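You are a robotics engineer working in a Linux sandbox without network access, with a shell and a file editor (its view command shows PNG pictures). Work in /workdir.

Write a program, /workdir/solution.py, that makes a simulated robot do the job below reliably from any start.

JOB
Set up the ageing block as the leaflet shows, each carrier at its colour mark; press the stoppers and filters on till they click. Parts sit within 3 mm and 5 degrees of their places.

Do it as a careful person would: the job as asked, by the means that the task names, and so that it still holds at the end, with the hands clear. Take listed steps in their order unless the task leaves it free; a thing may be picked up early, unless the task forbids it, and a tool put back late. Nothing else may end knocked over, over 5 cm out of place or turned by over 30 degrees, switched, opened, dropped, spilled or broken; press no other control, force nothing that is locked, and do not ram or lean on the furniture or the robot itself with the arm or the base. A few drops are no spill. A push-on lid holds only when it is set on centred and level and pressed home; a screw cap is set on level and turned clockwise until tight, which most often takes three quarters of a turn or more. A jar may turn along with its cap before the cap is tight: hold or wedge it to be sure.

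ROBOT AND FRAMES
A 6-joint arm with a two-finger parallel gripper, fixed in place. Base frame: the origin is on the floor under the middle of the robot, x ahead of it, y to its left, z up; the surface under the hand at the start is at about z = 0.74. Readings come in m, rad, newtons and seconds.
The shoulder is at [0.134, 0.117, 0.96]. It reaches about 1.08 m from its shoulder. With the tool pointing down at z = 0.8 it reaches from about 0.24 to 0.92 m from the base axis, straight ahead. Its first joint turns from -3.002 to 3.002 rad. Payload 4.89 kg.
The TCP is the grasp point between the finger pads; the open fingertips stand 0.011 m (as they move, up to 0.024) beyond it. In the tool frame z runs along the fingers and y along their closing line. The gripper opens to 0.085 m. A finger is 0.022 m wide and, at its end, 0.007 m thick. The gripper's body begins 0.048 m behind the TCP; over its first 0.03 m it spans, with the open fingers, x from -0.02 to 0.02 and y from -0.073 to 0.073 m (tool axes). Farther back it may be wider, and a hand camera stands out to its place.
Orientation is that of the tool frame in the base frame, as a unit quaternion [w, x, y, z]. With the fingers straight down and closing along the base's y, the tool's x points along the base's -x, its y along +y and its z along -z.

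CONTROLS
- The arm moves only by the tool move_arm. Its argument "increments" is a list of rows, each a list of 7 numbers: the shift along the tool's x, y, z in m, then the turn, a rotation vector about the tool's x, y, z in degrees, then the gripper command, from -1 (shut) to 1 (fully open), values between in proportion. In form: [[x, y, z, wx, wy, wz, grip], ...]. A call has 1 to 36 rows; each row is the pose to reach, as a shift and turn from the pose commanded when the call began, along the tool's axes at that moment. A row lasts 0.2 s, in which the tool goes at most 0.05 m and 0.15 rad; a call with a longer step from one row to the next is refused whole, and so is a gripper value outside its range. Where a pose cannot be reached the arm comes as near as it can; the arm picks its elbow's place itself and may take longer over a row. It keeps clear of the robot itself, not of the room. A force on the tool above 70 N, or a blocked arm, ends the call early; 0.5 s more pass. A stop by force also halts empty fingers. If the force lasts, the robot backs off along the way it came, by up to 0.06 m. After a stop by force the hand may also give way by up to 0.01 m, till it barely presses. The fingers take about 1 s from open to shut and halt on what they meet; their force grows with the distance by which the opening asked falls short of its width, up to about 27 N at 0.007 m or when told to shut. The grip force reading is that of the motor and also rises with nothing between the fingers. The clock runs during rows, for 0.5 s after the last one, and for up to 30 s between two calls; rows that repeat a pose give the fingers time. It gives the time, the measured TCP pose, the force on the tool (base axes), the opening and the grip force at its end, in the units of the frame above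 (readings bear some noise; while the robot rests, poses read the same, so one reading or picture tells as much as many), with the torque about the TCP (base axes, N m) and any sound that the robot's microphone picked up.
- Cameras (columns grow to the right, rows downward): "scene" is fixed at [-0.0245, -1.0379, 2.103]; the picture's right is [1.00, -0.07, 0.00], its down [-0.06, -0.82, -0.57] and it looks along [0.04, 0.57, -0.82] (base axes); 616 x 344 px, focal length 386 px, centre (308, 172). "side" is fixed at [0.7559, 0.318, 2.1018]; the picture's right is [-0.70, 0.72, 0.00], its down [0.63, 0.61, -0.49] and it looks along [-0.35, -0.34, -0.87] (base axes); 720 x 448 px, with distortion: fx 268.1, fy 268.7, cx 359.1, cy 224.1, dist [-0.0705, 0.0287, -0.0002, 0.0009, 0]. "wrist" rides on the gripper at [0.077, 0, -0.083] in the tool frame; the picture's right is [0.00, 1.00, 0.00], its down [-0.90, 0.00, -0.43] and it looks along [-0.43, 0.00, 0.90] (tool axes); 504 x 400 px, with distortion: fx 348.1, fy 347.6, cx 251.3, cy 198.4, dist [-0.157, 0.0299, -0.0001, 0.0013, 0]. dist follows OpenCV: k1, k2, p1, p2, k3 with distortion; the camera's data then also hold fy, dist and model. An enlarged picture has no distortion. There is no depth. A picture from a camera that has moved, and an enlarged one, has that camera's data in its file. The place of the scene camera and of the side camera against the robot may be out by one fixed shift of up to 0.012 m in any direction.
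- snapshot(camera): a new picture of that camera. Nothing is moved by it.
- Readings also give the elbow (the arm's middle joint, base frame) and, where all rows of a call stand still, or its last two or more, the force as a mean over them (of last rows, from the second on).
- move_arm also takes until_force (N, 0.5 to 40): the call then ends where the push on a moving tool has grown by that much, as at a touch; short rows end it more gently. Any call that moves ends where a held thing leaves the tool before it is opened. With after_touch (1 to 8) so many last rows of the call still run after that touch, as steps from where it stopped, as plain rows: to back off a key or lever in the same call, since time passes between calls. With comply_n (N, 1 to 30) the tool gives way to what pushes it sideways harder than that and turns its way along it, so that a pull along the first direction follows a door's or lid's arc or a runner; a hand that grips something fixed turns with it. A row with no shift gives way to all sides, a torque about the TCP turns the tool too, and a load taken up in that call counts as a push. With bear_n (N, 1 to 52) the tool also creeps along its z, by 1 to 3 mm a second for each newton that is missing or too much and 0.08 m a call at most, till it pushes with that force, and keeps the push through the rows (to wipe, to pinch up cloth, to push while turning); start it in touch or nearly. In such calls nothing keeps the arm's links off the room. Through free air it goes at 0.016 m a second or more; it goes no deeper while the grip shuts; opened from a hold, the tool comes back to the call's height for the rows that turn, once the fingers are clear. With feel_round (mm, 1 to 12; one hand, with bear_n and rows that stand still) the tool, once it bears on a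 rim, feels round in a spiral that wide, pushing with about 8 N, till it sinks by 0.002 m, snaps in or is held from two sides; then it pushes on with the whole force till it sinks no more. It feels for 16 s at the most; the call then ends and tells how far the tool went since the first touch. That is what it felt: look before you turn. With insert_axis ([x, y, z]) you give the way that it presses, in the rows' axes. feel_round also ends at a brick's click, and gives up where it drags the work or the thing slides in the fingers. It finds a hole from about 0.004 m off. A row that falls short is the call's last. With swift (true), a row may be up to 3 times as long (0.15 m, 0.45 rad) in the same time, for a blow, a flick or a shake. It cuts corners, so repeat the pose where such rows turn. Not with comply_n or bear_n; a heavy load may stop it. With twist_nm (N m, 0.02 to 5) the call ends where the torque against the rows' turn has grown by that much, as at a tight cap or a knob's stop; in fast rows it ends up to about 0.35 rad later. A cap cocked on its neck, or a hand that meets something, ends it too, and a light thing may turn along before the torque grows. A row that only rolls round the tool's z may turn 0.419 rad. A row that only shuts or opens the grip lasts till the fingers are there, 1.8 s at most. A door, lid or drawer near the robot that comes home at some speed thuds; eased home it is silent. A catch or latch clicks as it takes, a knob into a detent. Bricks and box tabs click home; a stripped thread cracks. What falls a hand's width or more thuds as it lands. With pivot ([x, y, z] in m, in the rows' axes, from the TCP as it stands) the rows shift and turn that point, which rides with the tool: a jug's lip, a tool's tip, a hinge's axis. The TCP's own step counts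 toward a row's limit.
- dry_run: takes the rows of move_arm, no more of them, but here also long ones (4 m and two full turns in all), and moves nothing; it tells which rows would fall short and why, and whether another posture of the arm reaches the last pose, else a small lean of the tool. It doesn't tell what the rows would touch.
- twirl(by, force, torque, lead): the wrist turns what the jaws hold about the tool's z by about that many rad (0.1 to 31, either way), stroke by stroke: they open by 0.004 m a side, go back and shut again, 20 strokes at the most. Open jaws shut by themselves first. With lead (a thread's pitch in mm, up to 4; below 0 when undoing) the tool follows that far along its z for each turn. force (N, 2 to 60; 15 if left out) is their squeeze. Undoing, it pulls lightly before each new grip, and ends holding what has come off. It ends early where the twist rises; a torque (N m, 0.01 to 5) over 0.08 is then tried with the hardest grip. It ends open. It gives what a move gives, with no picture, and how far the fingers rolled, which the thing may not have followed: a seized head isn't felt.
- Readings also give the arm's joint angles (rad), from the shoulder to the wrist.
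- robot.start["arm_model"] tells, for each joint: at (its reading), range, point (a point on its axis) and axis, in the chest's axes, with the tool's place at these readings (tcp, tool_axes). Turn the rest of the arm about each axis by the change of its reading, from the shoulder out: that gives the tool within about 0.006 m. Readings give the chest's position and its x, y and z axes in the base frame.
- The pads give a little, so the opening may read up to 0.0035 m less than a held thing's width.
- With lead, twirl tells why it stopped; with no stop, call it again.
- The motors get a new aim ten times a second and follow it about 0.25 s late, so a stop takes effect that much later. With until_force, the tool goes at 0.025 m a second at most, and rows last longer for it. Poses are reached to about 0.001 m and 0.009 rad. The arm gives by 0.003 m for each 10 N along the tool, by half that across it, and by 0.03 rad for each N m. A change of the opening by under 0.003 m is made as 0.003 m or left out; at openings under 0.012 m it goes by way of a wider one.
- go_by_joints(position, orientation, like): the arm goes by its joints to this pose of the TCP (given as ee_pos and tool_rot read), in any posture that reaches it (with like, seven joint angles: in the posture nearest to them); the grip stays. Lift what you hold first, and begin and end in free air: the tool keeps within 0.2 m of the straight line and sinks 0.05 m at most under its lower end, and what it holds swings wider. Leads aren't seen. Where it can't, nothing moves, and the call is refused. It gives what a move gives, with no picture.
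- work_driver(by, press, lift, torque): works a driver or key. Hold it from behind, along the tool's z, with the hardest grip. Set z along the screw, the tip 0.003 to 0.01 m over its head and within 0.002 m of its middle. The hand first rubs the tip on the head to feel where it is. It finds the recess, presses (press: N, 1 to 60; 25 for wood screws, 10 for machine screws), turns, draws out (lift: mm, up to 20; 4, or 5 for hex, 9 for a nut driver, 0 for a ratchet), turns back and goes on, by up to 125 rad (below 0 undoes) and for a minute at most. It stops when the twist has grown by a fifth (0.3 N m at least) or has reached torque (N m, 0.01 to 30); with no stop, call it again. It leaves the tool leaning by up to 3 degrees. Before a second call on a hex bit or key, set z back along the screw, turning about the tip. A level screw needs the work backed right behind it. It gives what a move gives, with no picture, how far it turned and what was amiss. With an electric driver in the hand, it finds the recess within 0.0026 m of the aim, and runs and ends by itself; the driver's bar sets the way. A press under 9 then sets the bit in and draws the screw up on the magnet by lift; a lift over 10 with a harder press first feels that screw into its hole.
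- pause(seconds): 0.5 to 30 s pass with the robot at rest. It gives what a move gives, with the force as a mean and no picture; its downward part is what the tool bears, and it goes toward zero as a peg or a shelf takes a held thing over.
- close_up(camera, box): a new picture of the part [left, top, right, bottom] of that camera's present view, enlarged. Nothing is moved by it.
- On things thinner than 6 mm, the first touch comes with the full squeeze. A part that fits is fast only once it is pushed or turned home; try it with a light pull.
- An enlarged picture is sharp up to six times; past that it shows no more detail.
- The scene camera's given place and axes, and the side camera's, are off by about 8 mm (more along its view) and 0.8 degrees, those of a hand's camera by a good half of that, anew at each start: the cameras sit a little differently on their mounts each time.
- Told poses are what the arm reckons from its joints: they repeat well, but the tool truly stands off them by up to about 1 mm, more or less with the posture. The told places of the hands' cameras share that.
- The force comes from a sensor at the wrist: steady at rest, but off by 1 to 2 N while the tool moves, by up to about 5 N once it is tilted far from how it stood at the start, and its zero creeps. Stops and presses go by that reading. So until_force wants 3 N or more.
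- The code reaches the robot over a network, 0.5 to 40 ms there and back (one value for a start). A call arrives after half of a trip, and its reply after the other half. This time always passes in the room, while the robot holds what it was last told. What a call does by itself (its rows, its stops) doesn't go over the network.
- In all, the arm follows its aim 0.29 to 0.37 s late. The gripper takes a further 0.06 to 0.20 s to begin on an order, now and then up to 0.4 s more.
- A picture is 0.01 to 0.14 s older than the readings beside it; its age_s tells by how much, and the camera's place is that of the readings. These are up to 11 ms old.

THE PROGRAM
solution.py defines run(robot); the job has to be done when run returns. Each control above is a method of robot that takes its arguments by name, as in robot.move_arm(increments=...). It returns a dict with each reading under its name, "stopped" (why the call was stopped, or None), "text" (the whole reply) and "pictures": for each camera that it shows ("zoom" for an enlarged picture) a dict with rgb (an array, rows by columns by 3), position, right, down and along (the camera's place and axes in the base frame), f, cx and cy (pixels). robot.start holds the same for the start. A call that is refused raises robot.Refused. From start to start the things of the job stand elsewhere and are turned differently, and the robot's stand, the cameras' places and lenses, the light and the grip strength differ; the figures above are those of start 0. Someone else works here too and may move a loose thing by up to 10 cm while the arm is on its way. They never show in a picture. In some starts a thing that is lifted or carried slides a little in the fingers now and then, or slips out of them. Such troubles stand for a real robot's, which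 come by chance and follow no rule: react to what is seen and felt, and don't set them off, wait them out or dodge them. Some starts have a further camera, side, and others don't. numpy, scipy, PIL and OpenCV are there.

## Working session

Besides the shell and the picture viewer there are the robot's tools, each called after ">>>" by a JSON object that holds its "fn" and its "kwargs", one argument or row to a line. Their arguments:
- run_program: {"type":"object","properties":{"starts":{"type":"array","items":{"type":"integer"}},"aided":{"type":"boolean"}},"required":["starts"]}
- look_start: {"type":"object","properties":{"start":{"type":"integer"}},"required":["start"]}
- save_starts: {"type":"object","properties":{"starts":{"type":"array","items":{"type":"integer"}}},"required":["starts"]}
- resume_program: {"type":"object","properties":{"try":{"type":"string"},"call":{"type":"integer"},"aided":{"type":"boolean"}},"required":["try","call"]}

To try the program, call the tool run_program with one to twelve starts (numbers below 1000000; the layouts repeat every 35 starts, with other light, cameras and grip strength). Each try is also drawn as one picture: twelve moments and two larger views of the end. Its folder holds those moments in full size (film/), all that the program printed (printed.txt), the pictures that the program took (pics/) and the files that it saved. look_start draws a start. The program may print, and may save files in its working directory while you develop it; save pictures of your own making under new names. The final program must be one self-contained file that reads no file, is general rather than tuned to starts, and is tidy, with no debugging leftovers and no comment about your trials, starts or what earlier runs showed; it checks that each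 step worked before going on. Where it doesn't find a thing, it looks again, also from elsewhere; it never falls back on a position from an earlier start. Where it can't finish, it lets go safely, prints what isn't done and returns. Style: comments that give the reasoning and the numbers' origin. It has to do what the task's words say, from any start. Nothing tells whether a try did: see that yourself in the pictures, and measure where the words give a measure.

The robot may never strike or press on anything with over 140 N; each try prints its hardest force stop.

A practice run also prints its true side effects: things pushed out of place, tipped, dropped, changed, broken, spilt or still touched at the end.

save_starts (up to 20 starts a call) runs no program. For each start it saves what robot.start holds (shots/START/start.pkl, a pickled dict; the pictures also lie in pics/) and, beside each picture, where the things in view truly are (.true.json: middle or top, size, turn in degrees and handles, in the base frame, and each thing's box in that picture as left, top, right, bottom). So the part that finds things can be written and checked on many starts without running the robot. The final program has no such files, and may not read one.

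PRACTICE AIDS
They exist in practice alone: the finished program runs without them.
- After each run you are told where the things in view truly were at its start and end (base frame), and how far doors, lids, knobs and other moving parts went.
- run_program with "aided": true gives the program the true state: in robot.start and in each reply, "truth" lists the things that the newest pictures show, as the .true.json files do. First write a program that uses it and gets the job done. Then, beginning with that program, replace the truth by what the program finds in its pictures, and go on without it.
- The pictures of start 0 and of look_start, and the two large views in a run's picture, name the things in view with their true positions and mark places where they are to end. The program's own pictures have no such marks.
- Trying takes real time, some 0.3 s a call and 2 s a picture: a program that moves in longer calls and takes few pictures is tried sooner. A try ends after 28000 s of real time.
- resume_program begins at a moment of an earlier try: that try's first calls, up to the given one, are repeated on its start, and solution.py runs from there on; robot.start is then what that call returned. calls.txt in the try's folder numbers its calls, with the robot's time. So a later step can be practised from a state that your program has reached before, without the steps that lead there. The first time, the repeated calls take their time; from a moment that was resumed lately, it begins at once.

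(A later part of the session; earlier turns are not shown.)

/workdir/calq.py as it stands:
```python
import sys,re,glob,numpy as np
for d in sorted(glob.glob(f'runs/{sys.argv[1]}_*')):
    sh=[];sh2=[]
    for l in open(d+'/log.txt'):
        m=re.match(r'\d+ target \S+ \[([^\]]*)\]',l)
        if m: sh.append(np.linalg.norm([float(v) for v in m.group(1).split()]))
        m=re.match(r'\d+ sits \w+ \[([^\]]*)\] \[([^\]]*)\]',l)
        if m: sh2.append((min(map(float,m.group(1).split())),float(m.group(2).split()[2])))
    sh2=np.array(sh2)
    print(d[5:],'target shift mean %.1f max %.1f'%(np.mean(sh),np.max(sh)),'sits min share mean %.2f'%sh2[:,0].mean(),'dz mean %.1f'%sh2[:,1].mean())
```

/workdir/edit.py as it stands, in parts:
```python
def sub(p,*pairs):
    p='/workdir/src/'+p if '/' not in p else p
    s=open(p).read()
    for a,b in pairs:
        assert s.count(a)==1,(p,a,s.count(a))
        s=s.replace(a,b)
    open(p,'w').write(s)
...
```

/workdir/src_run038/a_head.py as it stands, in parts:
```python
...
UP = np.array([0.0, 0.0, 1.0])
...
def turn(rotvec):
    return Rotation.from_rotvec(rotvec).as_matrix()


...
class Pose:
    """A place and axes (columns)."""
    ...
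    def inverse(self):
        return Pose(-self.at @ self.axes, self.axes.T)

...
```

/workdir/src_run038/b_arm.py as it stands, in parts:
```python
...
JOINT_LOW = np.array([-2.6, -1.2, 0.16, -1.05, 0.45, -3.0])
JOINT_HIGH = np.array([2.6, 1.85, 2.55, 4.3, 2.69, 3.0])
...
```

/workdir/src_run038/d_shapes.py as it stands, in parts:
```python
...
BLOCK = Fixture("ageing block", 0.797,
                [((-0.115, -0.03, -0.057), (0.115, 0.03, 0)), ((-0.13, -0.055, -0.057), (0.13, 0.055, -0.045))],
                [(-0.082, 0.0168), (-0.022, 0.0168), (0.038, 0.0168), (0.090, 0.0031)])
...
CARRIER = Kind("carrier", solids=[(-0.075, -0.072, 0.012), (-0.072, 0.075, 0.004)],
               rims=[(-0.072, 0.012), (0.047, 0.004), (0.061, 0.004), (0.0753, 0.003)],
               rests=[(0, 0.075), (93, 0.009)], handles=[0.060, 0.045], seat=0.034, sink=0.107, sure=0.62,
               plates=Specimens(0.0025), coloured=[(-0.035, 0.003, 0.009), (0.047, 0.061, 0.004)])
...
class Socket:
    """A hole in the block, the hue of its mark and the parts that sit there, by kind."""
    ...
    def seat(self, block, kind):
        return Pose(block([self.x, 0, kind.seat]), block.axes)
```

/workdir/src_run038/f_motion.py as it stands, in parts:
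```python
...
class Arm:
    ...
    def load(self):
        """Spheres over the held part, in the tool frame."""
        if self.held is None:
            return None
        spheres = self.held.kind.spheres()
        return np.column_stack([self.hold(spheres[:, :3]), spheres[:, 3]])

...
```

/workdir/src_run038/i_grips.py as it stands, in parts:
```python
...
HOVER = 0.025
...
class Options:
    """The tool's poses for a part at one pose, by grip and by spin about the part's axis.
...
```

>>> {"fn": "run_program", "kwargs": {
  "starts": [52,57,66,55,58,59,61,62]
}}

```text
start 52: the program ran to its end; ended at 1091 s after 596 calls; force stops 0; side effects: none; picture: runs/039_start52/film.png
truly, at the start (base frame, m): ageing block middle [0.8, -0.211, 0.768], turned -80.0 degrees; ageing tube middle [0.89, 0.036, 0.795], turned 11.0 degrees; specimen carrier middle [0.815, -0.467, 0.823], turned -90.0 degrees; ageing tube middle [0.74, 0.126, 0.803], turned 139.0 degrees; specimen carrier middle [0.815, -0.537, 0.823], turned -90.0 degrees; ageing tube middle [0.65, -0.311, 0.795], turned -86.0 degrees; specimen carrier middle [0.815, -0.397, 0.823], turned -90.0 degrees; dial thermometer middle [0.641, -0.427, 0.749], turned 24.0 degrees; bored stopper middle [0.655, 0.051, 0.754], turned -107.0 degrees; air filter middle [0.714, -0.622, 0.76], turned -98.0 degrees; bored stopper middle [0.645, -0.135, 0.754], turned 8.0 degrees; air filter middle [0.874, -0.422, 0.752], turned 149.0 degrees; bored stopper middle [0.96, -0.013, 0.754], turned 121.0 degrees; air filter middle [0.893, -0.493, 0.752], turned -179.0 degrees
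truly, at the end (base frame, m): ageing block middle [0.8, -0.211, 0.768], turned -80.0 degrees; ageing tube middle [0.797, -0.189, 0.807], turned -9.0 degrees; specimen carrier middle [0.787, -0.131, 0.831], turned -79.0 degrees; ageing tube middle [0.787, -0.13, 0.807], turned 119.0 degrees; specimen carrier middle [0.797, -0.189, 0.831], turned -79.0 degrees; ageing tube middle [0.807, -0.249, 0.807], turned -75.0 degrees; specimen carrier middle [0.807, -0.248, 0.831], turned -78.0 degrees; dial thermometer middle [0.817, -0.299, 0.795], turned -35.0 degrees; bored stopper middle [0.787, -0.13, 0.862], turned -121.0 degrees; air filter middle [0.787, -0.131, 0.906], turned -65.0 degrees; bored stopper middle [0.797, -0.189, 0.862], turned 14.0 degrees; air filter middle [0.797, -0.189, 0.906], turned 160.0 degrees; bored stopper middle [0.807, -0.249, 0.862], turned 104.0 degrees; air filter middle [0.807, -0.248, 0.906], turned -168.0 degrees
truly, parts that move: brown kit box right lid wing turns from 90 (shut) to 0 (open) degrees: 0 at the start, 0 to 0 on the way, 0 at the end; brown kit box lid turns from 90 (shut) to 0 (open) degrees: 0 at the start, 0 to 0 on the way, 0 at the end; brown kit box lid flap turns from 90 (shut) to 0 (open) degrees: 0 at the start, 0 to 0 on the way, 0 at the end
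stopper for bore 2: the fingers didn't get hold of the stopper
All is set up.

start 57: the program ran to its end; ended at 961 s after 544 calls; force stops 0; side effects: none; picture: runs/039_start57/film.png
truly, at the start (base frame, m): ageing block middle [0.843, -0.164, 0.768], turned 87.0 degrees; ageing tube middle [0.88, 0.186, 0.795], turned 35.0 degrees; specimen carrier middle [0.815, -0.417, 0.823], turned -90.0 degrees; ageing tube middle [0.9, 0.065, 0.795], turned -41.0 degrees; specimen carrier middle [0.815, -0.487, 0.823], turned -90.0 degrees; ageing tube middle [0.642, 0.105, 0.795], turned -32.0 degrees; specimen carrier middle [0.815, -0.347, 0.823], turned -90.0 degrees; dial thermometer middle [0.92, -0.46, 0.749], turned 4.0 degrees; bored stopper middle [0.721, -0.067, 0.754], turned 120.0 degrees; air filter middle [0.638, -0.485, 0.752], turned 59.0 degrees; bored stopper middle [0.735, -0.139, 0.754], turned 158.0 degrees; air filter middle [0.819, -0.593, 0.752], turned 127.0 degrees; bored stopper middle [0.662, -0.13, 0.754], turned -167.0 degrees; air filter middle [0.872, -0.34, 0.752], turned 67.0 degrees; tube board middle [0.77, 0.112, 0.759], turned -90.0 degrees
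truly, at the end (base frame, m): ageing block middle [0.843, -0.164, 0.768], turned 87.0 degrees; ageing tube middle [0.846, -0.126, 0.807], turned 10.0 degrees; specimen carrier middle [0.839, -0.245, 0.831], turned -92.0 degrees; ageing tube middle [0.839, -0.246, 0.807], turned -58.0 degrees; specimen carrier middle [0.843, -0.186, 0.831], turned -94.0 degrees; ageing tube middle [0.842, -0.186, 0.807], turned -51.0 degrees; specimen carrier middle [0.847, -0.126, 0.831], turned -93.0 degrees; dial thermometer middle [0.849, -0.074, 0.796], turned 43.0 degrees; bored stopper middle [0.846, -0.126, 0.862], turned 117.0 degrees; air filter middle [0.839, -0.245, 0.906], turned 86.0 degrees; bored stopper middle [0.839, -0.246, 0.862], turned 155.0 degrees; air filter middle [0.847, -0.126, 0.906], turned 56.0 degrees; bored stopper middle [0.842, -0.186, 0.862], turned -176.0 degrees; air filter middle [0.842, -0.186, 0.906], turned 70.0 degrees; tube board middle [0.77, 0.112, 0.759], turned -90.0 degrees
truly, parts that move: brown kit box right lid wing turns from 90 (shut) to 0 (open) degrees: 0 at the start, 0 to 0 on the way, 0 at the end; brown kit box lid turns from 90 (shut) to 0 (open) degrees: 0 at the start, 0 to 0 on the way, 0 at the end; brown kit box lid flap turns from 90 (shut) to 0 (open) degrees: 0 at the start, 0 to 0 on the way, 0 at the end
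All is set up.

start 66: the program ran to its end; ended at 1115 s after 599 calls; force stops 0; side effects: none; picture: runs/039_start66/film.png
truly, at the start (base frame, m): ageing block middle [0.714, -0.114, 0.768], turned -164.0 degrees; ageing tube middle [0.672, 0.062, 0.803], turned -85.0 degrees; specimen carrier middle [0.745, -0.392, 0.823], turned -93.0 degrees; ageing tube middle [0.825, 0.107, 0.795], turned 147.0 degrees; specimen carrier middle [0.741, -0.461, 0.823], turned -93.0 degrees; ageing tube middle [0.765, 0.042, 0.803], turned -90.0 degrees; specimen carrier middle [0.749, -0.322, 0.823], turned -93.0 degrees; dial thermometer middle [0.945, -0.478, 0.749], turned 18.0 degrees; bored stopper middle [0.599, 0.076, 0.754], turned -32.0 degrees; air filter middle [0.846, -0.379, 0.752], turned -110.0 degrees; bored stopper middle [0.832, 0.028, 0.754], turned -52.0 degrees; air filter middle [0.75, -0.607, 0.752], turned 105.0 degrees; bored stopper middle [0.704, 0.136, 0.762], turned -106.0 degrees; air filter middle [0.63, -0.39, 0.76], turned 153.0 degrees; brown kit box right lid wing middle [0.632, 0.377, 0.741], turned to 0.0 degrees (shut 90.0, open 0.0); brown kit box lid flap middle [0.74, 0.277, 0.741], turned to 0.0 degrees (shut 90.0, open 0.0)
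truly, at the end (base frame, m): ageing block middle [0.714, -0.114, 0.768], turned -164.0 degrees; ageing tube middle [0.736, -0.108, 0.807], turned -98.0 degrees; specimen carrier middle [0.794, -0.091, 0.831], turned 18.0 degrees; ageing tube middle [0.678, -0.125, 0.807], turned 123.0 degrees; specimen carrier middle [0.737, -0.108, 0.831], turned 18.0 degrees; ageing tube middle [0.794, -0.091, 0.807], turned -99.0 degrees; specimen carrier middle [0.679, -0.125, 0.831], turned -164.0 degrees; dial thermometer middle [0.629, -0.139, 0.795], turned 7.0 degrees; bored stopper middle [0.678, -0.125, 0.862], turned -45.0 degrees; air filter middle [0.794, -0.091, 0.906], turned -93.0 degrees; bored stopper middle [0.794, -0.091, 0.862], turned -58.0 degrees; air filter middle [0.679, -0.125, 0.906], turned 128.0 degrees; bored stopper middle [0.736, -0.108, 0.862], turned -134.0 degrees; air filter middle [0.736, -0.108, 0.906], turned -174.0 degrees; brown kit box right lid wing middle [0.632, 0.377, 0.741], turned to 0.0 degrees (shut 90.0, open 0.0); brown kit box lid flap middle [0.74, 0.277, 0.741], turned to 0.0 degrees (shut 90.0, open 0.0)
truly, parts that move: brown kit box right lid wing turns from 90 (shut) to 0 (open) degrees: 0 at the start, 0 to 0 on the way, 0 at the end; brown kit box lid flap turns from 90 (shut) to 0 (open) degrees: 0 at the start, 0 to 0 on the way, 0 at the end; brown kit box lid turns from 90 (shut) to 0 (open) degrees: 0 at the start, 0 to 0 on the way, 0 at the end
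filter for bore 1: the filter is no longer where it was
All is set up.

start 55: the program ran to its end; ended at 1042 s after 588 calls; force stops 0; side effects: none; picture: runs/039_start55/film.png
truly, at the start (base frame, m): ageing block middle [0.762, -0.171, 0.768], turned -173.0 degrees; ageing tube middle [0.651, 0.186, 0.795], turned 122.0 degrees; specimen carrier middle [0.816, -0.384, 0.823], turned -91.0 degrees; ageing tube middle [0.853, 0.006, 0.795], turned 8.0 degrees; specimen carrier middle [0.814, -0.454, 0.823], turned -91.0 degrees; ageing tube middle [0.726, 0.077, 0.803], turned 2.0 degrees; specimen carrier middle [0.817, -0.314, 0.823], turned -91.0 degrees; dial thermometer middle [0.657, -0.389, 0.753], turned 86.0 degrees; bored stopper middle [0.641, 0.087, 0.754], turned -102.0 degrees; air filter middle [0.647, -0.324, 0.752], turned -169.0 degrees; bored stopper middle [0.745, 0.217, 0.762], turned 33.0 degrees; air filter middle [0.941, -0.436, 0.752], turned -136.0 degrees; bored stopper middle [0.892, 0.145, 0.754], turned -100.0 degrees; air filter middle [0.771, -0.495, 0.76], turned 32.0 degrees; tube board middle [0.77, 0.162, 0.759], turned -90.0 degrees; brown kit box lid flap middle [0.79, 0.327, 0.741], turned to 0.0 degrees (shut 90.0, open 0.0)
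truly, at the end (base frame, m): ageing block middle [0.762, -0.171, 0.768], turned -173.0 degrees; ageing tube middle [0.725, -0.175, 0.807], turned 89.0 degrees; specimen carrier middle [0.844, -0.162, 0.831], turned 7.0 degrees; ageing tube middle [0.844, -0.162, 0.807], turned -2.0 degrees; specimen carrier middle [0.784, -0.168, 0.831], turned 7.0 degrees; ageing tube middle [0.785, -0.168, 0.807], turned -13.0 degrees; specimen carrier middle [0.725, -0.176, 0.831], turned -176.0 degrees; dial thermometer middle [0.672, -0.182, 0.796], turned -166.0 degrees; bored stopper middle [0.785, -0.168, 0.862], turned -111.0 degrees; air filter middle [0.784, -0.168, 0.906], turned -155.0 degrees; bored stopper middle [0.844, -0.162, 0.862], turned 1.0 degrees; air filter middle [0.725, -0.176, 0.906], turned -129.0 degrees; bored stopper middle [0.725, -0.175, 0.862], turned -130.0 degrees; air filter middle [0.844, -0.162, 0.906], turned 53.0 degrees; tube board middle [0.77, 0.162, 0.759], turned -90.0 degrees; brown kit box lid flap middle [0.79, 0.327, 0.741], turned to 0.0 degrees (shut 90.0, open 0.0)
truly, parts that move: brown kit box lid flap turns from 90 (shut) to 0 (open) degrees: 0 at the start, 0 to 0 on the way, 0 at the end; brown kit box right lid wing turns from 90 (shut) to 0 (open) degrees: 0 at the start, 0 to 0 on the way, 0 at the end
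stopper for bore 2: the fingers didn't get hold of the stopper
All is set up.

start 58: the program ran to its end; ended at 1000 s after 548 calls; force stops 0; side effects: none; picture: runs/039_start58/film.png
truly, at the start (base frame, m): ageing block middle [0.665, -0.315, 0.768], turned -128.0 degrees; ageing tube middle [0.688, -0.093, 0.803], turned -118.0 degrees; specimen carrier middle [0.423, -0.457, 0.823], turned -144.0 degrees; ageing tube middle [0.868, -0.218, 0.795], turned 64.0 degrees; specimen carrier middle [0.366, -0.497, 0.823], turned -144.0 degrees; ageing tube middle [0.821, 0.005, 0.803], turned -19.0 degrees; specimen carrier middle [0.48, -0.416, 0.823], turned -144.0 degrees; dial thermometer middle [0.375, -0.367, 0.757], turned -9.0 degrees; bored stopper middle [0.709, -0.008, 0.754], turned 175.0 degrees; air filter middle [0.421, -0.744, 0.752], turned 145.0 degrees; bored stopper middle [0.591, -0.183, 0.754], turned -180.0 degrees; air filter middle [0.471, -0.638, 0.752], turned 57.0 degrees; bored stopper middle [0.506, -0.301, 0.754], turned 28.0 degrees; air filter middle [0.565, -0.48, 0.752], turned 59.0 degrees; blue plug middle [0.216, -0.571, 0.746], turned -44.0 degrees; carrier board middle [0.373, -0.438, 0.759], turned -144.0 degrees
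truly, at the end (base frame, m): ageing block middle [0.665, -0.315, 0.768], turned -128.0 degrees; ageing tube middle [0.679, -0.298, 0.807], turned -135.0 degrees; specimen carrier middle [0.716, -0.251, 0.831], turned -128.0 degrees; ageing tube middle [0.716, -0.251, 0.807], turned 54.0 degrees; specimen carrier middle [0.68, -0.298, 0.831], turned -128.0 degrees; ageing tube middle [0.643, -0.345, 0.807], turned -56.0 degrees; specimen carrier middle [0.643, -0.346, 0.831], turned -129.0 degrees; dial thermometer middle [0.61, -0.386, 0.795], turned 58.0 degrees; bored stopper middle [0.716, -0.251, 0.862], turned 155.0 degrees; air filter middle [0.68, -0.298, 0.906], turned -177.0 degrees; bored stopper middle [0.643, -0.345, 0.862], turned 168.0 degrees; air filter middle [0.716, -0.251, 0.906], turned 93.0 degrees; bored stopper middle [0.679, -0.298, 0.862], turned 30.0 degrees; air filter middle [0.643, -0.346, 0.906], turned 73.0 degrees; blue plug middle [0.216, -0.571, 0.746], turned -44.0 degrees; carrier board middle [0.373, -0.438, 0.759], turned -144.0 degrees
truly, parts that move: brown kit box right lid wing turns from 90 (shut) to 0 (open) degrees: 0 at the start, 0 to 0 on the way, 0 at the end; brown kit box lid flap turns from 90 (shut) to 0 (open) degrees: 0 at the start, 0 to 0 on the way, 0 at the end
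All is set up.

start 59: the program ran to its end; ended at 1145 s after 611 calls; force stops 0; side effects: none; picture: runs/039_start59/film.png
truly, at the start (base frame, m): ageing block middle [0.76, -0.203, 0.768], turned -53.0 degrees; ageing tube middle [0.689, -0.007, 0.803], turned 97.0 degrees; specimen carrier middle [0.765, -0.467, 0.823], turned -90.0 degrees; ageing tube middle [0.592, -0.033, 0.795], turned 89.0 degrees; specimen carrier middle [0.765, -0.537, 0.823], turned -90.0 degrees; ageing tube middle [0.719, 0.057, 0.803], turned -30.0 degrees; specimen carrier middle [0.765, -0.397, 0.823], turned -90.0 degrees; dial thermometer middle [0.872, -0.51, 0.749], turned 114.0 degrees; bored stopper middle [0.741, 0.132, 0.762], turned -177.0 degrees; air filter middle [0.768, -0.682, 0.752], turned -16.0 degrees; bored stopper middle [0.615, 0.057, 0.754], turned -42.0 degrees; air filter middle [0.601, -0.638, 0.752], turned 12.0 degrees; bored stopper middle [0.586, 0.147, 0.754], turned -165.0 degrees; air filter middle [0.695, -0.377, 0.76], turned 64.0 degrees
truly, at the end (base frame, m): ageing block middle [0.76, -0.203, 0.768], turned -53.0 degrees; ageing tube middle [0.747, -0.186, 0.807], turned 85.0 degrees; specimen carrier middle [0.71, -0.137, 0.831], turned -52.0 degrees; ageing tube middle [0.784, -0.234, 0.807], turned 80.0 degrees; specimen carrier middle [0.748, -0.187, 0.831], turned -53.0 degrees; ageing tube middle [0.71, -0.137, 0.807], turned -44.0 degrees; specimen carrier middle [0.784, -0.234, 0.831], turned -54.0 degrees; dial thermometer middle [0.813, -0.275, 0.796], turned 74.0 degrees; bored stopper middle [0.71, -0.137, 0.862], turned 161.0 degrees; air filter middle [0.784, -0.234, 0.906], turned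 5.0 degrees; bored stopper middle [0.784, -0.234, 0.862], turned -142.0 degrees; air filter middle [0.71, -0.137, 0.906], turned 49.0 degrees; bored stopper middle [0.747, -0.186, 0.862], turned 171.0 degrees; air filter middle [0.747, -0.186, 0.906], turned 79.0 degrees
truly, parts that move: brown kit box lid turns from 90 (shut) to 0 (open) degrees: 0 at the start, 0 to 0 on the way, 0 at the end; brown kit box right lid wing turns from 90 (shut) to 0 (open) degrees: 0 at the start, 0 to 0 on the way, 0 at the end; brown kit box lid flap turns from 90 (shut) to 0 (open) degrees: 0 at the start, 0 to 0 on the way, 0 at the end
stopper for bore 2: the fingers didn't get hold of the stopper
All is set up.

start 61: the program ran to its end; ended at 1012 s after 535 calls; force stops 0; side effects: none; picture: runs/039_start61/film.png
truly, at the start (base frame, m): ageing block middle [0.702, -0.243, 0.768], turned -90.0 degrees; ageing tube middle [0.669, -0.052, 0.803], turned 114.0 degrees; specimen carrier middle [0.757, -0.538, 0.823], turned -89.0 degrees; ageing tube middle [0.543, 0.076, 0.795], turned 35.0 degrees; specimen carrier middle [0.758, -0.608, 0.823], turned -89.0 degrees; ageing tube middle [0.546, -0.135, 0.795], turned 13.0 degrees; specimen carrier middle [0.756, -0.468, 0.823], turned -89.0 degrees; dial thermometer middle [0.7, -0.444, 0.753], turned -17.0 degrees; bored stopper middle [0.531, -0.05, 0.754], turned -169.0 degrees; air filter middle [0.548, -0.469, 0.752], turned -47.0 degrees; bored stopper middle [0.58, -0.267, 0.754], turned 24.0 degrees; air filter middle [0.638, -0.588, 0.76], turned 76.0 degrees; bored stopper middle [0.815, -0.012, 0.754], turned 12.0 degrees; air filter middle [0.693, -0.583, 0.76], turned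 151.0 degrees; tube board middle [0.67, 0.012, 0.759], turned -90.0 degrees; brown kit box lid flap middle [0.69, 0.177, 0.741], turned to 0.0 degrees (shut 90.0, open 0.0)
truly, at the end (base frame, m): ageing block middle [0.702, -0.243, 0.768], turned -90.0 degrees; ageing tube middle [0.703, -0.282, 0.807], turned 92.0 degrees; specimen carrier middle [0.703, -0.161, 0.831], turned -90.0 degrees; ageing tube middle [0.703, -0.161, 0.807], turned 20.0 degrees; specimen carrier middle [0.703, -0.22, 0.831], turned -90.0 degrees; ageing tube middle [0.703, -0.22, 0.807], turned 17.0 degrees; specimen carrier middle [0.703, -0.281, 0.831], turned -90.0 degrees; dial thermometer middle [0.703, -0.332, 0.795], turned -107.0 degrees; bored stopper middle [0.703, -0.161, 0.862], turned -170.0 degrees; air filter middle [0.703, -0.22, 0.906], turned -24.0 degrees; bored stopper middle [0.703, -0.22, 0.862], turned 37.0 degrees; air filter middle [0.703, -0.161, 0.906], turned 106.0 degrees; bored stopper middle [0.703, -0.281, 0.862], turned -92.0 degrees; air filter middle [0.703, -0.281, 0.906], turned 174.0 degrees; tube board middle [0.67, 0.012, 0.759], turned -90.0 degrees; brown kit box lid flap middle [0.69, 0.177, 0.741], turned to 0.0 degrees (shut 90.0, open 0.0)
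truly, parts that move: brown kit box lid flap turns from 90 (shut) to 0 (open) degrees: 0 at the start, 0 to 0 on the way, 0 at the end; brown kit box left lid wing turns from 90 (shut) to 0 (open) degrees: 0 at the start, 0 to 0 on the way, 0 at the end; brown kit box lid turns from 90 (shut) to 0 (open) degrees: 0 at the start, 0 to 0 on the way, 0 at the end; brown kit box right lid wing turns from 90 (shut) to 0 (open) degrees: 0 at the start, 0 to 0 on the way, 0 at the end
All is set up.

start 62: the program ran to its end; ended at 1111 s after 599 calls; force stops 0; side effects: none; picture: runs/039_start62/film.png
truly, at the start (base frame, m): ageing block middle [0.255, 0.828, 0.768], turned -51.0 degrees; ageing tube middle [0.087, 0.924, 0.803], turned 89.0 degrees; specimen carrier middle [0.412, 0.6, 0.823], turned -45.0 degrees; ageing tube middle [0.038, 0.767, 0.795], turned -153.0 degrees; specimen carrier middle [0.461, 0.55, 0.823], turned -45.0 degrees; ageing tube middle [0.081, 0.694, 0.795], turned 106.0 degrees; specimen carrier middle [0.362, 0.649, 0.823], turned -45.0 degrees; dial thermometer middle [0.521, 0.62, 0.749], turned -167.0 degrees; bored stopper middle [-0.037, 0.955, 0.762], turned 49.0 degrees; air filter middle [0.648, 0.529, 0.752], turned -162.0 degrees; bored stopper middle [-0.103, 0.877, 0.754], turned 95.0 degrees; air filter middle [0.246, 0.516, 0.752], turned -22.0 degrees; bored stopper middle [0.146, 0.768, 0.754], turned -87.0 degrees; air filter middle [0.305, 0.603, 0.76], turned 128.0 degrees; blue plug middle [0.5, 0.357, 0.746], turned 46.0 degrees; blue plug middle [0.525, 0.383, 0.746], turned 46.0 degrees
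truly, at the end (base frame, m): ageing block middle [0.255, 0.828, 0.768], turned -51.0 degrees; ageing tube middle [0.279, 0.799, 0.807], turned 75.0 degrees; specimen carrier middle [0.203, 0.892, 0.831], turned -52.0 degrees; ageing tube middle [0.204, 0.892, 0.807], turned -161.0 degrees; specimen carrier middle [0.241, 0.846, 0.831], turned -51.0 degrees; ageing tube middle [0.241, 0.845, 0.807], turned 102.0 degrees; specimen carrier middle [0.279, 0.799, 0.831], turned -51.0 degrees; dial thermometer middle [0.31, 0.758, 0.795], turned -92.0 degrees; bored stopper middle [0.279, 0.799, 0.862], turned -39.0 degrees; air filter middle [0.203, 0.892, 0.906], turned -123.0 degrees; bored stopper middle [0.241, 0.845, 0.862], turned 74.0 degrees; air filter middle [0.241, 0.846, 0.906], turned -6.0 degrees; bored stopper middle [0.204, 0.892, 0.862], turned -89.0 degrees; air filter middle [0.279, 0.799, 0.906], turned 138.0 degrees; blue plug middle [0.5, 0.357, 0.746], turned 46.0 degrees; blue plug middle [0.525, 0.383, 0.746], turned 46.0 degrees
truly, parts that move: brown kit box lid flap turns from 90 (shut) to 0 (open) degrees: 0 at the start, 0 to 0 on the way, 0 at the end; brown kit box right lid wing turns from 90 (shut) to 0 (open) degrees: 0 at the start, 0 to 0 on the way, 0 at the end
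carrier for bore 1: the carrier can't be seated as it is held
carrier for bore 1: the carrier can't be seated as it is held
All is set up.
```

```bash
cd /workdir && python3 calq.py 039; for s in 52 55 59; do grep -B3 -A4 "TROUBLE" runs/039_start$s/log.txt | cut -c1-150; echo; done; grep twist runs/039_start55/log.txt | cut -c1-100; grep -B8 -A6 "TROUBLE" runs/039_start62/log.txt | cut -c1-170
```

```text
039_start52 target shift mean 0.3 max 1.2 sits min share mean 0.70 dz mean 0.0
039_start55 target shift mean 0.4 max 0.9 sits min share mean 0.81 dz mean 0.0
039_start57 target shift mean 0.3 max 0.8 sits min share mean 0.78 dz mean -0.1
039_start58 target shift mean 0.4 max 0.8 sits min share mean 0.82 dz mean 0.1
039_start59 target shift mean 0.3 max 0.7 sits min share mean 0.81 dz mean -0.1
039_start61 target shift mean 0.3 max 0.7 sits min share mean 0.80 dz mean 0.0
039_start62 target shift mean 0.3 max 0.5 sits min share mean 0.78 dz mean -0.1
039_start66 target shift mean 0.3 max 0.8 sits min share mean 0.82 dz mean -0.4
738 plan stopper 0.07704 True 0 0.3087 2.091e-06 
745 hover stopper [0.882] 0.000556 True [n049]
749 grip stopper 0.0304 0.036 0 0.1 [-0.3  0.3  0.6] 
753 TROUBLE the fingers didn't get hold of the stopper 
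766 inspect stopper 0.01602 [ 0.646 -0.117  0.754] 2.909 0.01802 
797 candidate stopper 1.265 [ 0.638 -0.038  0.754] 
815 inspect stopper 1.08 [ 0.637 -0.038  0.754] 0.2639 0.002457 
823 inspect stopper 1.056 [ 0.637 -0.038  0.754] 0.1828 0.0002738 

694 plan stopper 0.1096 True 0 0.2218 2.091e-06 
698 hover stopper [0.936] 0.000134 True [n048]
703 grip stopper 0.0304 0.036 0 0.1 [0.8 0.  1. ] 
707 TROUBLE the fingers didn't get hold of the stopper 
720 inspect stopper 0.03048 [0.655 0.079 0.76 ] 65.21 0.02661 
750 candidate stopper 1.22 [0.66  0.008 0.754] 
770 inspect stopper 1.062 [0.659 0.008 0.753] 0.08385 0.00047 
777 inspect stopper 1.06 [0.659 0.008 0.754] 0.08533 0.0002558 

743 plan stopper 0.0983 True 0 0.2552 1.449e-05 
750 hover stopper [0.913] 0.0002603 True [n049]
755 grip stopper 0.0308 0.036 0 0.1 [0.3 0.  1.2] 
759 TROUBLE the fingers didn't get hold of the stopper 
774 inspect stopper 0.9725 [0.584 0.146 0.754] 0.2047 0.0003833 
774 plan stopper 0.09907 True 0 0.2047 1.449e-05 
778 hover stopper [0.944] 0.0002959 True [n050]
783 grip stopper 0.0332 0.036 0 5.8 [-0.3  0.1  1.2] 

498 twist 3.035 0.8884 [-1.428  0.399  0.24 ] 62 31.89 [n026]
517 twist 0.3384 0.8792 [-0.77  -0.439  0.062] 62 28.11 [n028]
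571 twist 0.05333 0.8635 [-0.976  0.529  0.212] 62 30.46 [n034]
622 twist -0.05071 0.8327 [-0.598  0.01   0.407] 62 28.79 [n040]
686 twist 0.1981 0.8528 [-0.29  -0.601  0.124] 62 28.11 [n047]
830 twist 0.1853 0.8663 [-0.192 -0.653  0.202] 62 29.54 [n055]
890 twist -2.126 0.8461 [-0.748 -0.604  0.16 ] 62 31.21 [n062]
941 twist 0.2497 0.8136 [-0.697  0.215 -0.105] 62 11.89 [n068]
986 twist 0.2798 0.8348 [-0.714  1.493  0.127] 62 30.46 [n074]
1035 twist -2.062 0.7953 [-0.506  0.037  0.252] 62 28.79 [n080]
451 target 0.8698 [0.071 0.222 0.026] [0.071 0.222] [n019]
465 push 6 0.9011 [-0.1  1.1  1.2] 0.0315 False 
474 sits tube [0.675 0.805] [0.328 0.409 0.146] 0.2915 [n020]
479 inspect carrier 0.943 [0.413 0.599 0.823] 0.06347 0.0005817 
479 plan carrier 0.3242 True 0.1852 7.543 7.5 
484 hover carrier [0.87] 0.0001597 True [n021]
489 grip carrier 0.008 0.008 0.1852 27.1 [-0.4  0.5  0.4] 
489 taken carrier 0.7329 [ 0.159 -0.489 -0.02 ] [-0.397  0.026 -1.541] [0.001 0.   ] [n022]
492 TROUBLE the carrier can't be seated as it is held 
501 set down carrier [ 0.044 -0.017 -0.146] stopped in row 7: the force on the tool changed by as much as was asked; the commanded pose now lies on the row's line, as far
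513 inspect carrier 0.921 [0.228 0.645 0.815] 0.04377 0.0009193 
513 plan carrier 0.3246 True 0.1852 7.544 7.5 
517 hover carrier [0.925] 0.0002829 True [n023]
522 grip carrier 0.008 0.008 0.1852 26.5 [0.  0.9 0.6] 
522 taken carrier 0.8597 [ 0.07  -0.349 -0.012] [-0.319  0.011 -0.169] [0.001 0.   ] [n024]
525 TROUBLE the carrier can't be seated as it is held 
531 set down carrier [-0.492  0.067  0.066] stopped in row 7: the force on the tool changed by as much as was asked; the commanded pose now lies on the row's line, as far
588 inspect carrier 0.9577 [0.228 0.646 0.815] 0.08325 0.0003287 
588 plan carrier 0.3239 True 0.1852 7.583 7.5 
594 hover carrier [0.916] 0.0001293 True [n025]
599 grip carrier 0.008 0.008 0.1852 27.2 [0.  0.9 0.1] 
599 taken carrier 0.8699 [ 0.282 -0.694 -0.038] [-0.385  0.015 -0.952] [0.002 0.   ] [n026]
```

```bash
cd /workdir && cat src/i_grips.py
```

```text
# ---------------------------------------------------------------- how to take a part

class Grip:
    """One way to hold a part: its pose in the tool frame (hold), the width between the pads,
    how far each stands off when open (gape), and how far the tool leans from the part's axis
    (None if it is held by its end faces)."""

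    def __init__(self, hold, width, gape, cost=0.0, lean=None):
        self.hold, self.width, self.gape, self.cost = hold, width, gape, cost
        self.opened = width + 2 * gape
        # Leaning the camera's way, a part hides its own lower end and the place it is to go.
        self.seating_cost = np.inf if lean is None else cost + (lean / 40) ** 2 + max(lean - 15, 0) / 10


def side_grips(kind, handle, gape):
    """Grips across the part, the tool leaning to its axis by any angle."""
    low, high, radius = next(solid for solid in kind.solids if solid[0] < handle < solid[1])
    tip, line = tip_depth(2 * radius), span(low, high, 0.0005) - handle
    short = high - low < 0.02
    for lean, x, back in grid(span(-150, 150, 7.5), (-0.008, -0.004, 0.0, 0.004, 0.008) if short else (0.0,),
                              (0.001, 0.0035, 0.006, 0.009, 0.013)):
        axis = np.array([np.sin(np.radians(lean)), 0, -np.cos(np.radians(lean))])
        anchor = np.array([x, 0, tip - back])
        # The pads touch along a line; the longer it is, the less the part can swing.
        touch = anchor + line[:, None] * axis
        depth = tip - touch[(np.abs(touch[:, 0]) < 0.010) & (touch[:, 2] < tip) & (touch[:, 2] > tip - 0.035), 2]
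        length = 0.0005 * len(depth)
        if length > 0.006:
            cost = 4 * max(1 - length / (0.010 if short else 0.020), 0) + 100 * abs(x) + 10 * (kind.handles[0] - handle)
            # With the line at the pads' very ends, a thick part would be squeezed out.
            cost += (radius > 0.01) * max(1 - depth.mean() / 0.005, 0)
            yield Grip(Pose(anchor - handle * axis, frame(axis, np.array([0, 1.0, 0]))), 2 * radius, gape, cost, lean)


def face_grips(kind, gape):
    """Grips on the end faces of a short part, or of the dial beside its stem."""
    low, high = kind.solids[-1, :2] if kind is THERMOMETER else (-kind.half, kind.half)
    for sign, x, back in grid((-1, 1), (-0.005, 0, 0.005), [-0.004] if kind is THERMOMETER else [0.004, 0.008]):
        axis = np.array([0, sign, 0.0])
        at = np.array([x, 0, tip_depth(high - low) - back]) - (low + high) / 2 * axis
        yield Grip(Pose(at, frame(axis, np.array([1.0, 0, 0]))), high - low, gape, 1.5 + 200 * abs(x))


@functools.cache
def grips(kind, gape):
    """The grips in which only the pads meet the part."""
    ways = [grip for handle in kind.handles for grip in side_grips(kind, handle, gape)]
    if kind not in (TUBE, CARRIER):
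        ways += face_grips(kind, gape)
    alone, fitting = World(), []
    for grip in ways:
        alone.parts = [Part(kind, grip.hold)]
        spheres = hand_spheres(grip.width)
        gap = alone.gaps(spheres[:, :3]) - spheres[:, 3]
        if gap[:FINGER_SPHERES].min() > -0.0005 and gap[FINGER_SPHERES:].min() > 0.006:
            fitting.append(grip)
    return fitting


SPINS = np.radians(np.arange(0, 360, 7.5))
# How high a held part waits over its hole; from there the camera sees the hole past it.
HOVER = 0.025


def crowding(fingers, rest):
    """The cost of little room. Fingers are placed to about 1 mm; the rest is roughly modelled."""
    return np.where((fingers < 0.0012) | (rest < 0.005), np.inf,
                    3 * np.maximum(1 - fingers / 0.007, 0) ** 2 + 4 * np.maximum(1 - rest / 0.025, 0) ** 2)


class Options:
    """The tool's poses for a part at one pose, by grip and by spin about the part's axis.

    The hand must also fit when raised by rise. Costs start as lower bounds from the arm's reach
    and the bench alone; weigh() adds the other things for the grips that matter."""

    def __init__(self, world, part, pose, rise, skip=(), only=None):
        if part.kind is not CARRIER and abs(pose.axis[2]) < 0.99:
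            # A round part may be taken as turned so that at spin 0 the fingers close level.
            pose = Pose(pose.at, frame(pose.axis, np.cross(UP, pose.axis)))
        self.world, self.skip, self.grips = world, (part, *skip), [only] if only else grips(part.kind, world.gape)
        backs = [grip.hold.inverse() for grip in self.grips]
        spun = pose.axes @ turn(np.outer(SPINS, UP))
        self.at = pose.at + np.einsum("sij,gj->gsi", spun, [back.at for back in backs])
        self.axes = spun @ np.array([back.axes for back in backs])[:, None]
        tilt = angle(self.axes[..., 2], -UP)
        self.q, fits = inverse(self.at, self.axes)
        self.above, fits_above = inverse(self.at + rise * UP, self.axes)
        slack = np.minimum(self.q - JOINT_LOW, JOINT_HIGH - self.q).min(-1)
        self.ease = np.where(fits & fits_above & (tilt < 66), np.maximum(1 - slack / 0.2, 0)
                             + (tilt / 45) ** 2 + 0.1 * np.abs(self.q[..., 5]), np.inf)
        self.cost, self.weighed = self.ease.copy(), np.zeros(len(backs), bool)
        for g, grip in enumerate(self.grips):
            spheres = hand_spheres(grip.width)
            height = self.at[g, :, 2:] + self.axes[g, :, 2] @ spheres[:, :3].T - spheres[:, 3] - BENCH
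            self.cost[g] += crowding(height[:, :FINGER_SPHERES].min(1), height[:, FINGER_SPHERES:].min(1))

    def weigh(self, g):
        spins = np.flatnonzero(np.isfinite(self.cost[g]))
        if len(spins) and not self.weighed[g]:
            q, above, grip = self.q[g, spins], self.above[g, spins], self.grips[g]
            way = np.vstack([q + share * (above - q) for share in (0, 0.4, 1)])
            fingers, rest = (room.reshape(3, -1).min(0) for room in self.world.room(way, grip.opened, self.skip))
            fingers = np.minimum(fingers, self.world.room(q, grip.width, self.skip)[0])
            tips = self.at[g, spins, None] + fingertips(grip.opened) @ self.axes[g, spins].transpose(0, 2, 1)
            off = tips[:, :, None] - self.world.snags
            snagged = ((norm(off[..., :2]) < 0.012) & (off[..., 2] < 0.002)).sum((1, 2))
            self.cost[g, spins] = self.ease[g, spins] + crowding(fingers, rest) + 2 * snagged
        self.weighed[g] = True

    def tool(self, g, spin):
        return Pose(self.at[g, spin], self.axes[g, spin])


class Plan:
    """Where the tool takes a part (pick), where it lets go (drop), and whether that is at the part's seat."""

    def __init__(self, cost, grip=None, pick=None, drop=None, seating=False):
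        self.cost, self.grip, self.pick, self.drop, self.seating = cost, grip, pick, drop, seating


def plan_move(start, goal, seating, limit=np.inf, keyed=False):
    """The cheapest pair of options with one grip. A keyed part may only end half a turn on."""
    own = np.array([grip.seating_cost if seating else grip.cost for grip in start.grips])
    bound, best = own + start.cost.min(1) + goal.cost.min(1), Plan(limit)
    barred = np.where(keyed & (np.abs(np.sin(SPINS[:, None] - SPINS)) > 0.01), np.inf, 0)
    for g in np.argsort(bound):
        if bound[g] >= best.cost:
            break
        start.weigh(g)
        if own[g] + start.cost[g].min() + goal.cost[g].min() < best.cost:
            goal.weigh(g)
            total = own[g] + start.cost[g][:, None] + goal.cost[g] + barred
            i, j = np.unravel_index(total.argmin(), total.shape)
            if total[i, j] < best.cost:
                best = Plan(total[i, j], start.grips[g], start.tool(g, i), goal.tool(g, j), seating)
    return best


def free_spots(world, part, away_from=None):
    """The roomiest level places among the fixtures, where there is sure to be bench."""
    corners = np.vstack([pose(grid(*fixture.boxes[1].T[:2], (0,))) for fixture, pose in world.fixtures.items()])[:, :2]
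    hull = cv2.convexHull(corners.astype(np.float32))
    places = grid(*[span(low, high, 0.015) for low, high in zip(corners.min(0), corners.max(0))])
    spots = np.array([(x, y, BENCH) for x, y in places if cv2.pointPolygonTest(hull, (x, y), True) > 0.025])
    spots[:, 2] = world.floor(spots)
    ring = min(part.kind.half + 0.005, 0.04) * level(np.radians(np.arange(0, 360, 30)))
    spots = spots[(world.floor(spots[:, None] + ring) == spots[:, 2:]).all(1)]
    over = spots + 0.03 * UP
    room = np.minimum(world.gaps(over, (part,), boards=False), world.clutter_gaps(over))
    merit = room - 0.3 * np.maximum(np.abs(norm(spots[:, :2] - SHOULDER[:2]) - 0.62) - 0.1, 0)
    if away_from is not None:
        merit -= np.maximum(0.3 - norm(spots - away_from), 0)
    chosen = []
    for k in np.argsort(-merit):
        if len(chosen) < 3 and all(norm(spots[k] - spot) > 0.06 for spot in chosen):
            chosen.append(spots[k])
    return chosen


def halts(world, part, most_tilt=100, away_from=None):
    """Free poses in which a part may be set down; a lying one with its top end about toward the robot."""
    spheres = part.kind.spheres()
    for spot in free_spots(world, part, away_from):
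        for tilt, height in part.kind.rests:
            for off in () if tilt > most_tilt else (140, -140, 105, -105) if tilt % 180 else (0,):
                pose = Pose(spot + height * UP, tilted(tilt, bearing(spot) + np.radians(off)))
                centres = pose(spheres[:, :3])
                room = np.minimum(world.gaps(centres, (part,), boards=False), world.clutter_gaps(centres))
                if (room - spheres[:, 3]).min() > 0.012 and world.floor(centres).max() <= spot[2]:
                    yield pose


def plan_seating(world, part, seat, skip=()):
    """Straight to the seat if that goes well enough; else to a free spot, to be taken anew."""
    start, end = Options(world, part, part.pose, 0.05, skip), Options(world, part, seat, part.kind.sink + HOVER)
    keyed = part.kind is CARRIER
    best = plan_move(start, end, True, keyed=keyed)
    # A halt on the way is worth about as much as a grip that leans by 60 degrees.
    detour = 3.5
    for halt in halts(world, part) if best.cost > detour + 2 else ():
        between = Options(world, part, halt, 0.05)
        first = plan_move(start, between, False, 2 * (best.cost - detour))
        if first.grip:
            then = plan_move(between, end, True, best.cost - detour - first.cost / 2, keyed)
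            if then.grip:
                first.cost = detour + first.cost / 2 + then.cost
                best = first
    return best
```

```bash
cd /workdir && cat plansim.py; cat > t62.py <<'EOF'
from dev import *
r=pickle.load(open('runs/039_start62/n022.pkl','rb')); hold=Pose(*r['hold'])
block=Pose([0.255,0.828,BLOCK.top],turn(np.radians(-51)*UP)); seat=Socket('b',BLOCK.holes[0,0]).seat(block,CARRIER)
for s in (0,np.pi):
    tool=Pose(seat.at,seat.axes@turn(s*UP))*hold.inverse()
    for rise in (0,CARRIER.sink+HOVER-.003,CARRIER.sink+HOVER):
        print(round(s,2),round(rise,3),*inverse(tool.at+rise*UP,tool.axes))
EOF
python3 t62.py
```

```text
"offline: plan the whole job from perturbed true poses"
from dev import *
import sys
def sim(s,seed,move=0.0):
    rng=np.random.default_rng(seed)
    w,cloud=cached(s); w.cloud=cloud; map_clutter(w)
    for p in w.parts:
        p.pose=p.pose.nudged(np.r_[rng.normal(0,.001,2),rng.normal(0,.0005),0,0,rng.normal(0,.02)])
    names="b1 b2 b3 hole".split(); *bores,hole=[Socket(n,x) for n,x in zip(names,BLOCK.holes[:,0])]
    for p,b in zip([p for p in w.parts if p.kind is CARRIER],bores): p.hue=b.hue=np.eye(3)[bores.index(b)]
    log=[]
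    for kind,socket in [(THERMOMETER,hole)]+[(k,b) for k in (TUBE,CARRIER,STOPPER,FILTER) for b in bores]:
        seat=socket.seat(w.fixtures[BLOCK],kind)
        for n in range(8):
            parts=candidates(w,kind,socket); first=in_the_way(w,kind,seat) or parts
            part=min(first,key=lambda p:plan_seating(w,p,seat).cost) if len(first)>1 else first[0]
            try: part,plan=plan_step(w,part,seat if part in parts else None)
            except Trouble as t: log.append(f'FAIL {kind.name}'); break
            part.pose=plan.drop*plan.grip.hold
            if plan.grip.gape<GAPE: log.append(f'narrow {part}')
            if plan.seating: part.placed=True; socket.parts[kind]=part; break
            log.append(f'move {part}'[:9])
            part.pose=part.pose.nudged(np.r_[rng.normal(0,.001,2),0,0,0,rng.normal(0,.02)])
        else: log.append(f'LOOP {kind.name}')
    return log
for s in map(int,sys.argv[2:]):
    for seed in range(int(sys.argv[1])): print(s,seed,sim(s,seed),flush=True)
0 0 [1.2652 1.3494 0.     1.2235 1.5813 3.0723] False
0 0.129 [1.2652 1.2068 0.     1.0808 1.5813 3.0723] False
0 0.132 [1.2652 1.2036 0.     1.0777 1.5813 3.0723] False
3.14 0 [ 1.2594  1.0634  0.6236  1.8129  1.5595 -0.075 ] True
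3.14 0.129 [ 1.2594  1.1273  0.1652  1.4184  1.5595 -0.075 ] True
3.14 0.132 [ 1.2594  1.1411  0.1294  1.3963  1.5595 -0.075 ] False
```

```bash
cd /workdir && cat > e.py <<'EOF'
from edit import *
sub('i_grips.py',
('''        slack = np.minimum(self.q - JOINT_LOW, JOINT_HIGH - self.q).min(-1)
''','''        slack = np.min([np.minimum(q - JOINT_LOW, JOINT_HIGH - q) for q in (self.q, self.above)], (0, -1))
'''),
('''    start, end = Options(world, part, part.pose, 0.05, skip), Options(world, part, seat, part.kind.sink + HOVER)
''','''    start = Options(world, part, part.pose, 0.05, skip)
    # Some reach is kept in hand, since the part may sink 0.01 m between the pads.
    end = Options(world, part, seat, part.kind.sink + HOVER + 0.01)
'''))
EOF
python3 e.py && ./build.sh drv/log.py && (python3 plansim.py 2 $(seq 0 17) > ps1.txt 2>&1 & python3 plansim.py 2 $(seq 18 34) > ps2.txt 2>&1; wait; cat ps1.txt ps2.txt | grep -v "\[\]$")
```

```text
Still running in the background as job /tmp/bash_jobs.1000/55bbeba0a79e (pid 10980).
```

```bash
cd /workdir && cat /tmp/bash_jobs.1000/55bbeba0a79e/stdout /tmp/bash_jobs.1000/55bbeba0a79e/stderr; wc -l ps1.txt ps2.txt
```

```text
0 0 ['move tube']
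0 1 ['move tube']
1 0 ['move ther']
1 1 ['move ther']
3 0 ['move tube', 'move tube']
3 1 ['move tube', 'move tube']
5 0 ['move ther', 'move filt']
5 1 ['move ther', 'move filt']
7 0 ['move tube', 'move tube']
7 1 ['move tube', 'move tube']
9 1 ['move carr', 'move carr', 'move ther']
10 0 ['move stop']
10 1 ['move stop']
11 0 ['move ther']
11 1 ['move ther']
12 0 ['move ther']
12 1 ['move ther']
14 0 ['narrow tube', 'move tube']
14 1 ['narrow tube', 'move tube']
15 0 ['move ther']
15 1 ['move ther']
18 1 ['move stop']
19 0 ['move carr']
19 1 ['move carr', 'move tube']
21 0 ['move filt', 'move filt']
21 1 ['move filt', 'move filt']
22 0 ['move ther']
22 1 ['move ther']
23 0 ['move ther']
23 1 ['move ther']
24 0 ['move ther']
24 1 ['move ther']
25 0 ['move carr', 'move ther', 'move stop']
25 1 ['move carr', 'move ther', 'move stop']
27 1 ['move ther']
30 0 ['move ther', 'move tube']
30 1 ['move ther', 'move tube']
31 0 ['move ther']
31 1 ['move ther']
34 0 ['move ther', 'move filt']
34 1 ['move ther', 'move filt']
  36 ps1.txt
  34 ps2.txt
  70 total
```

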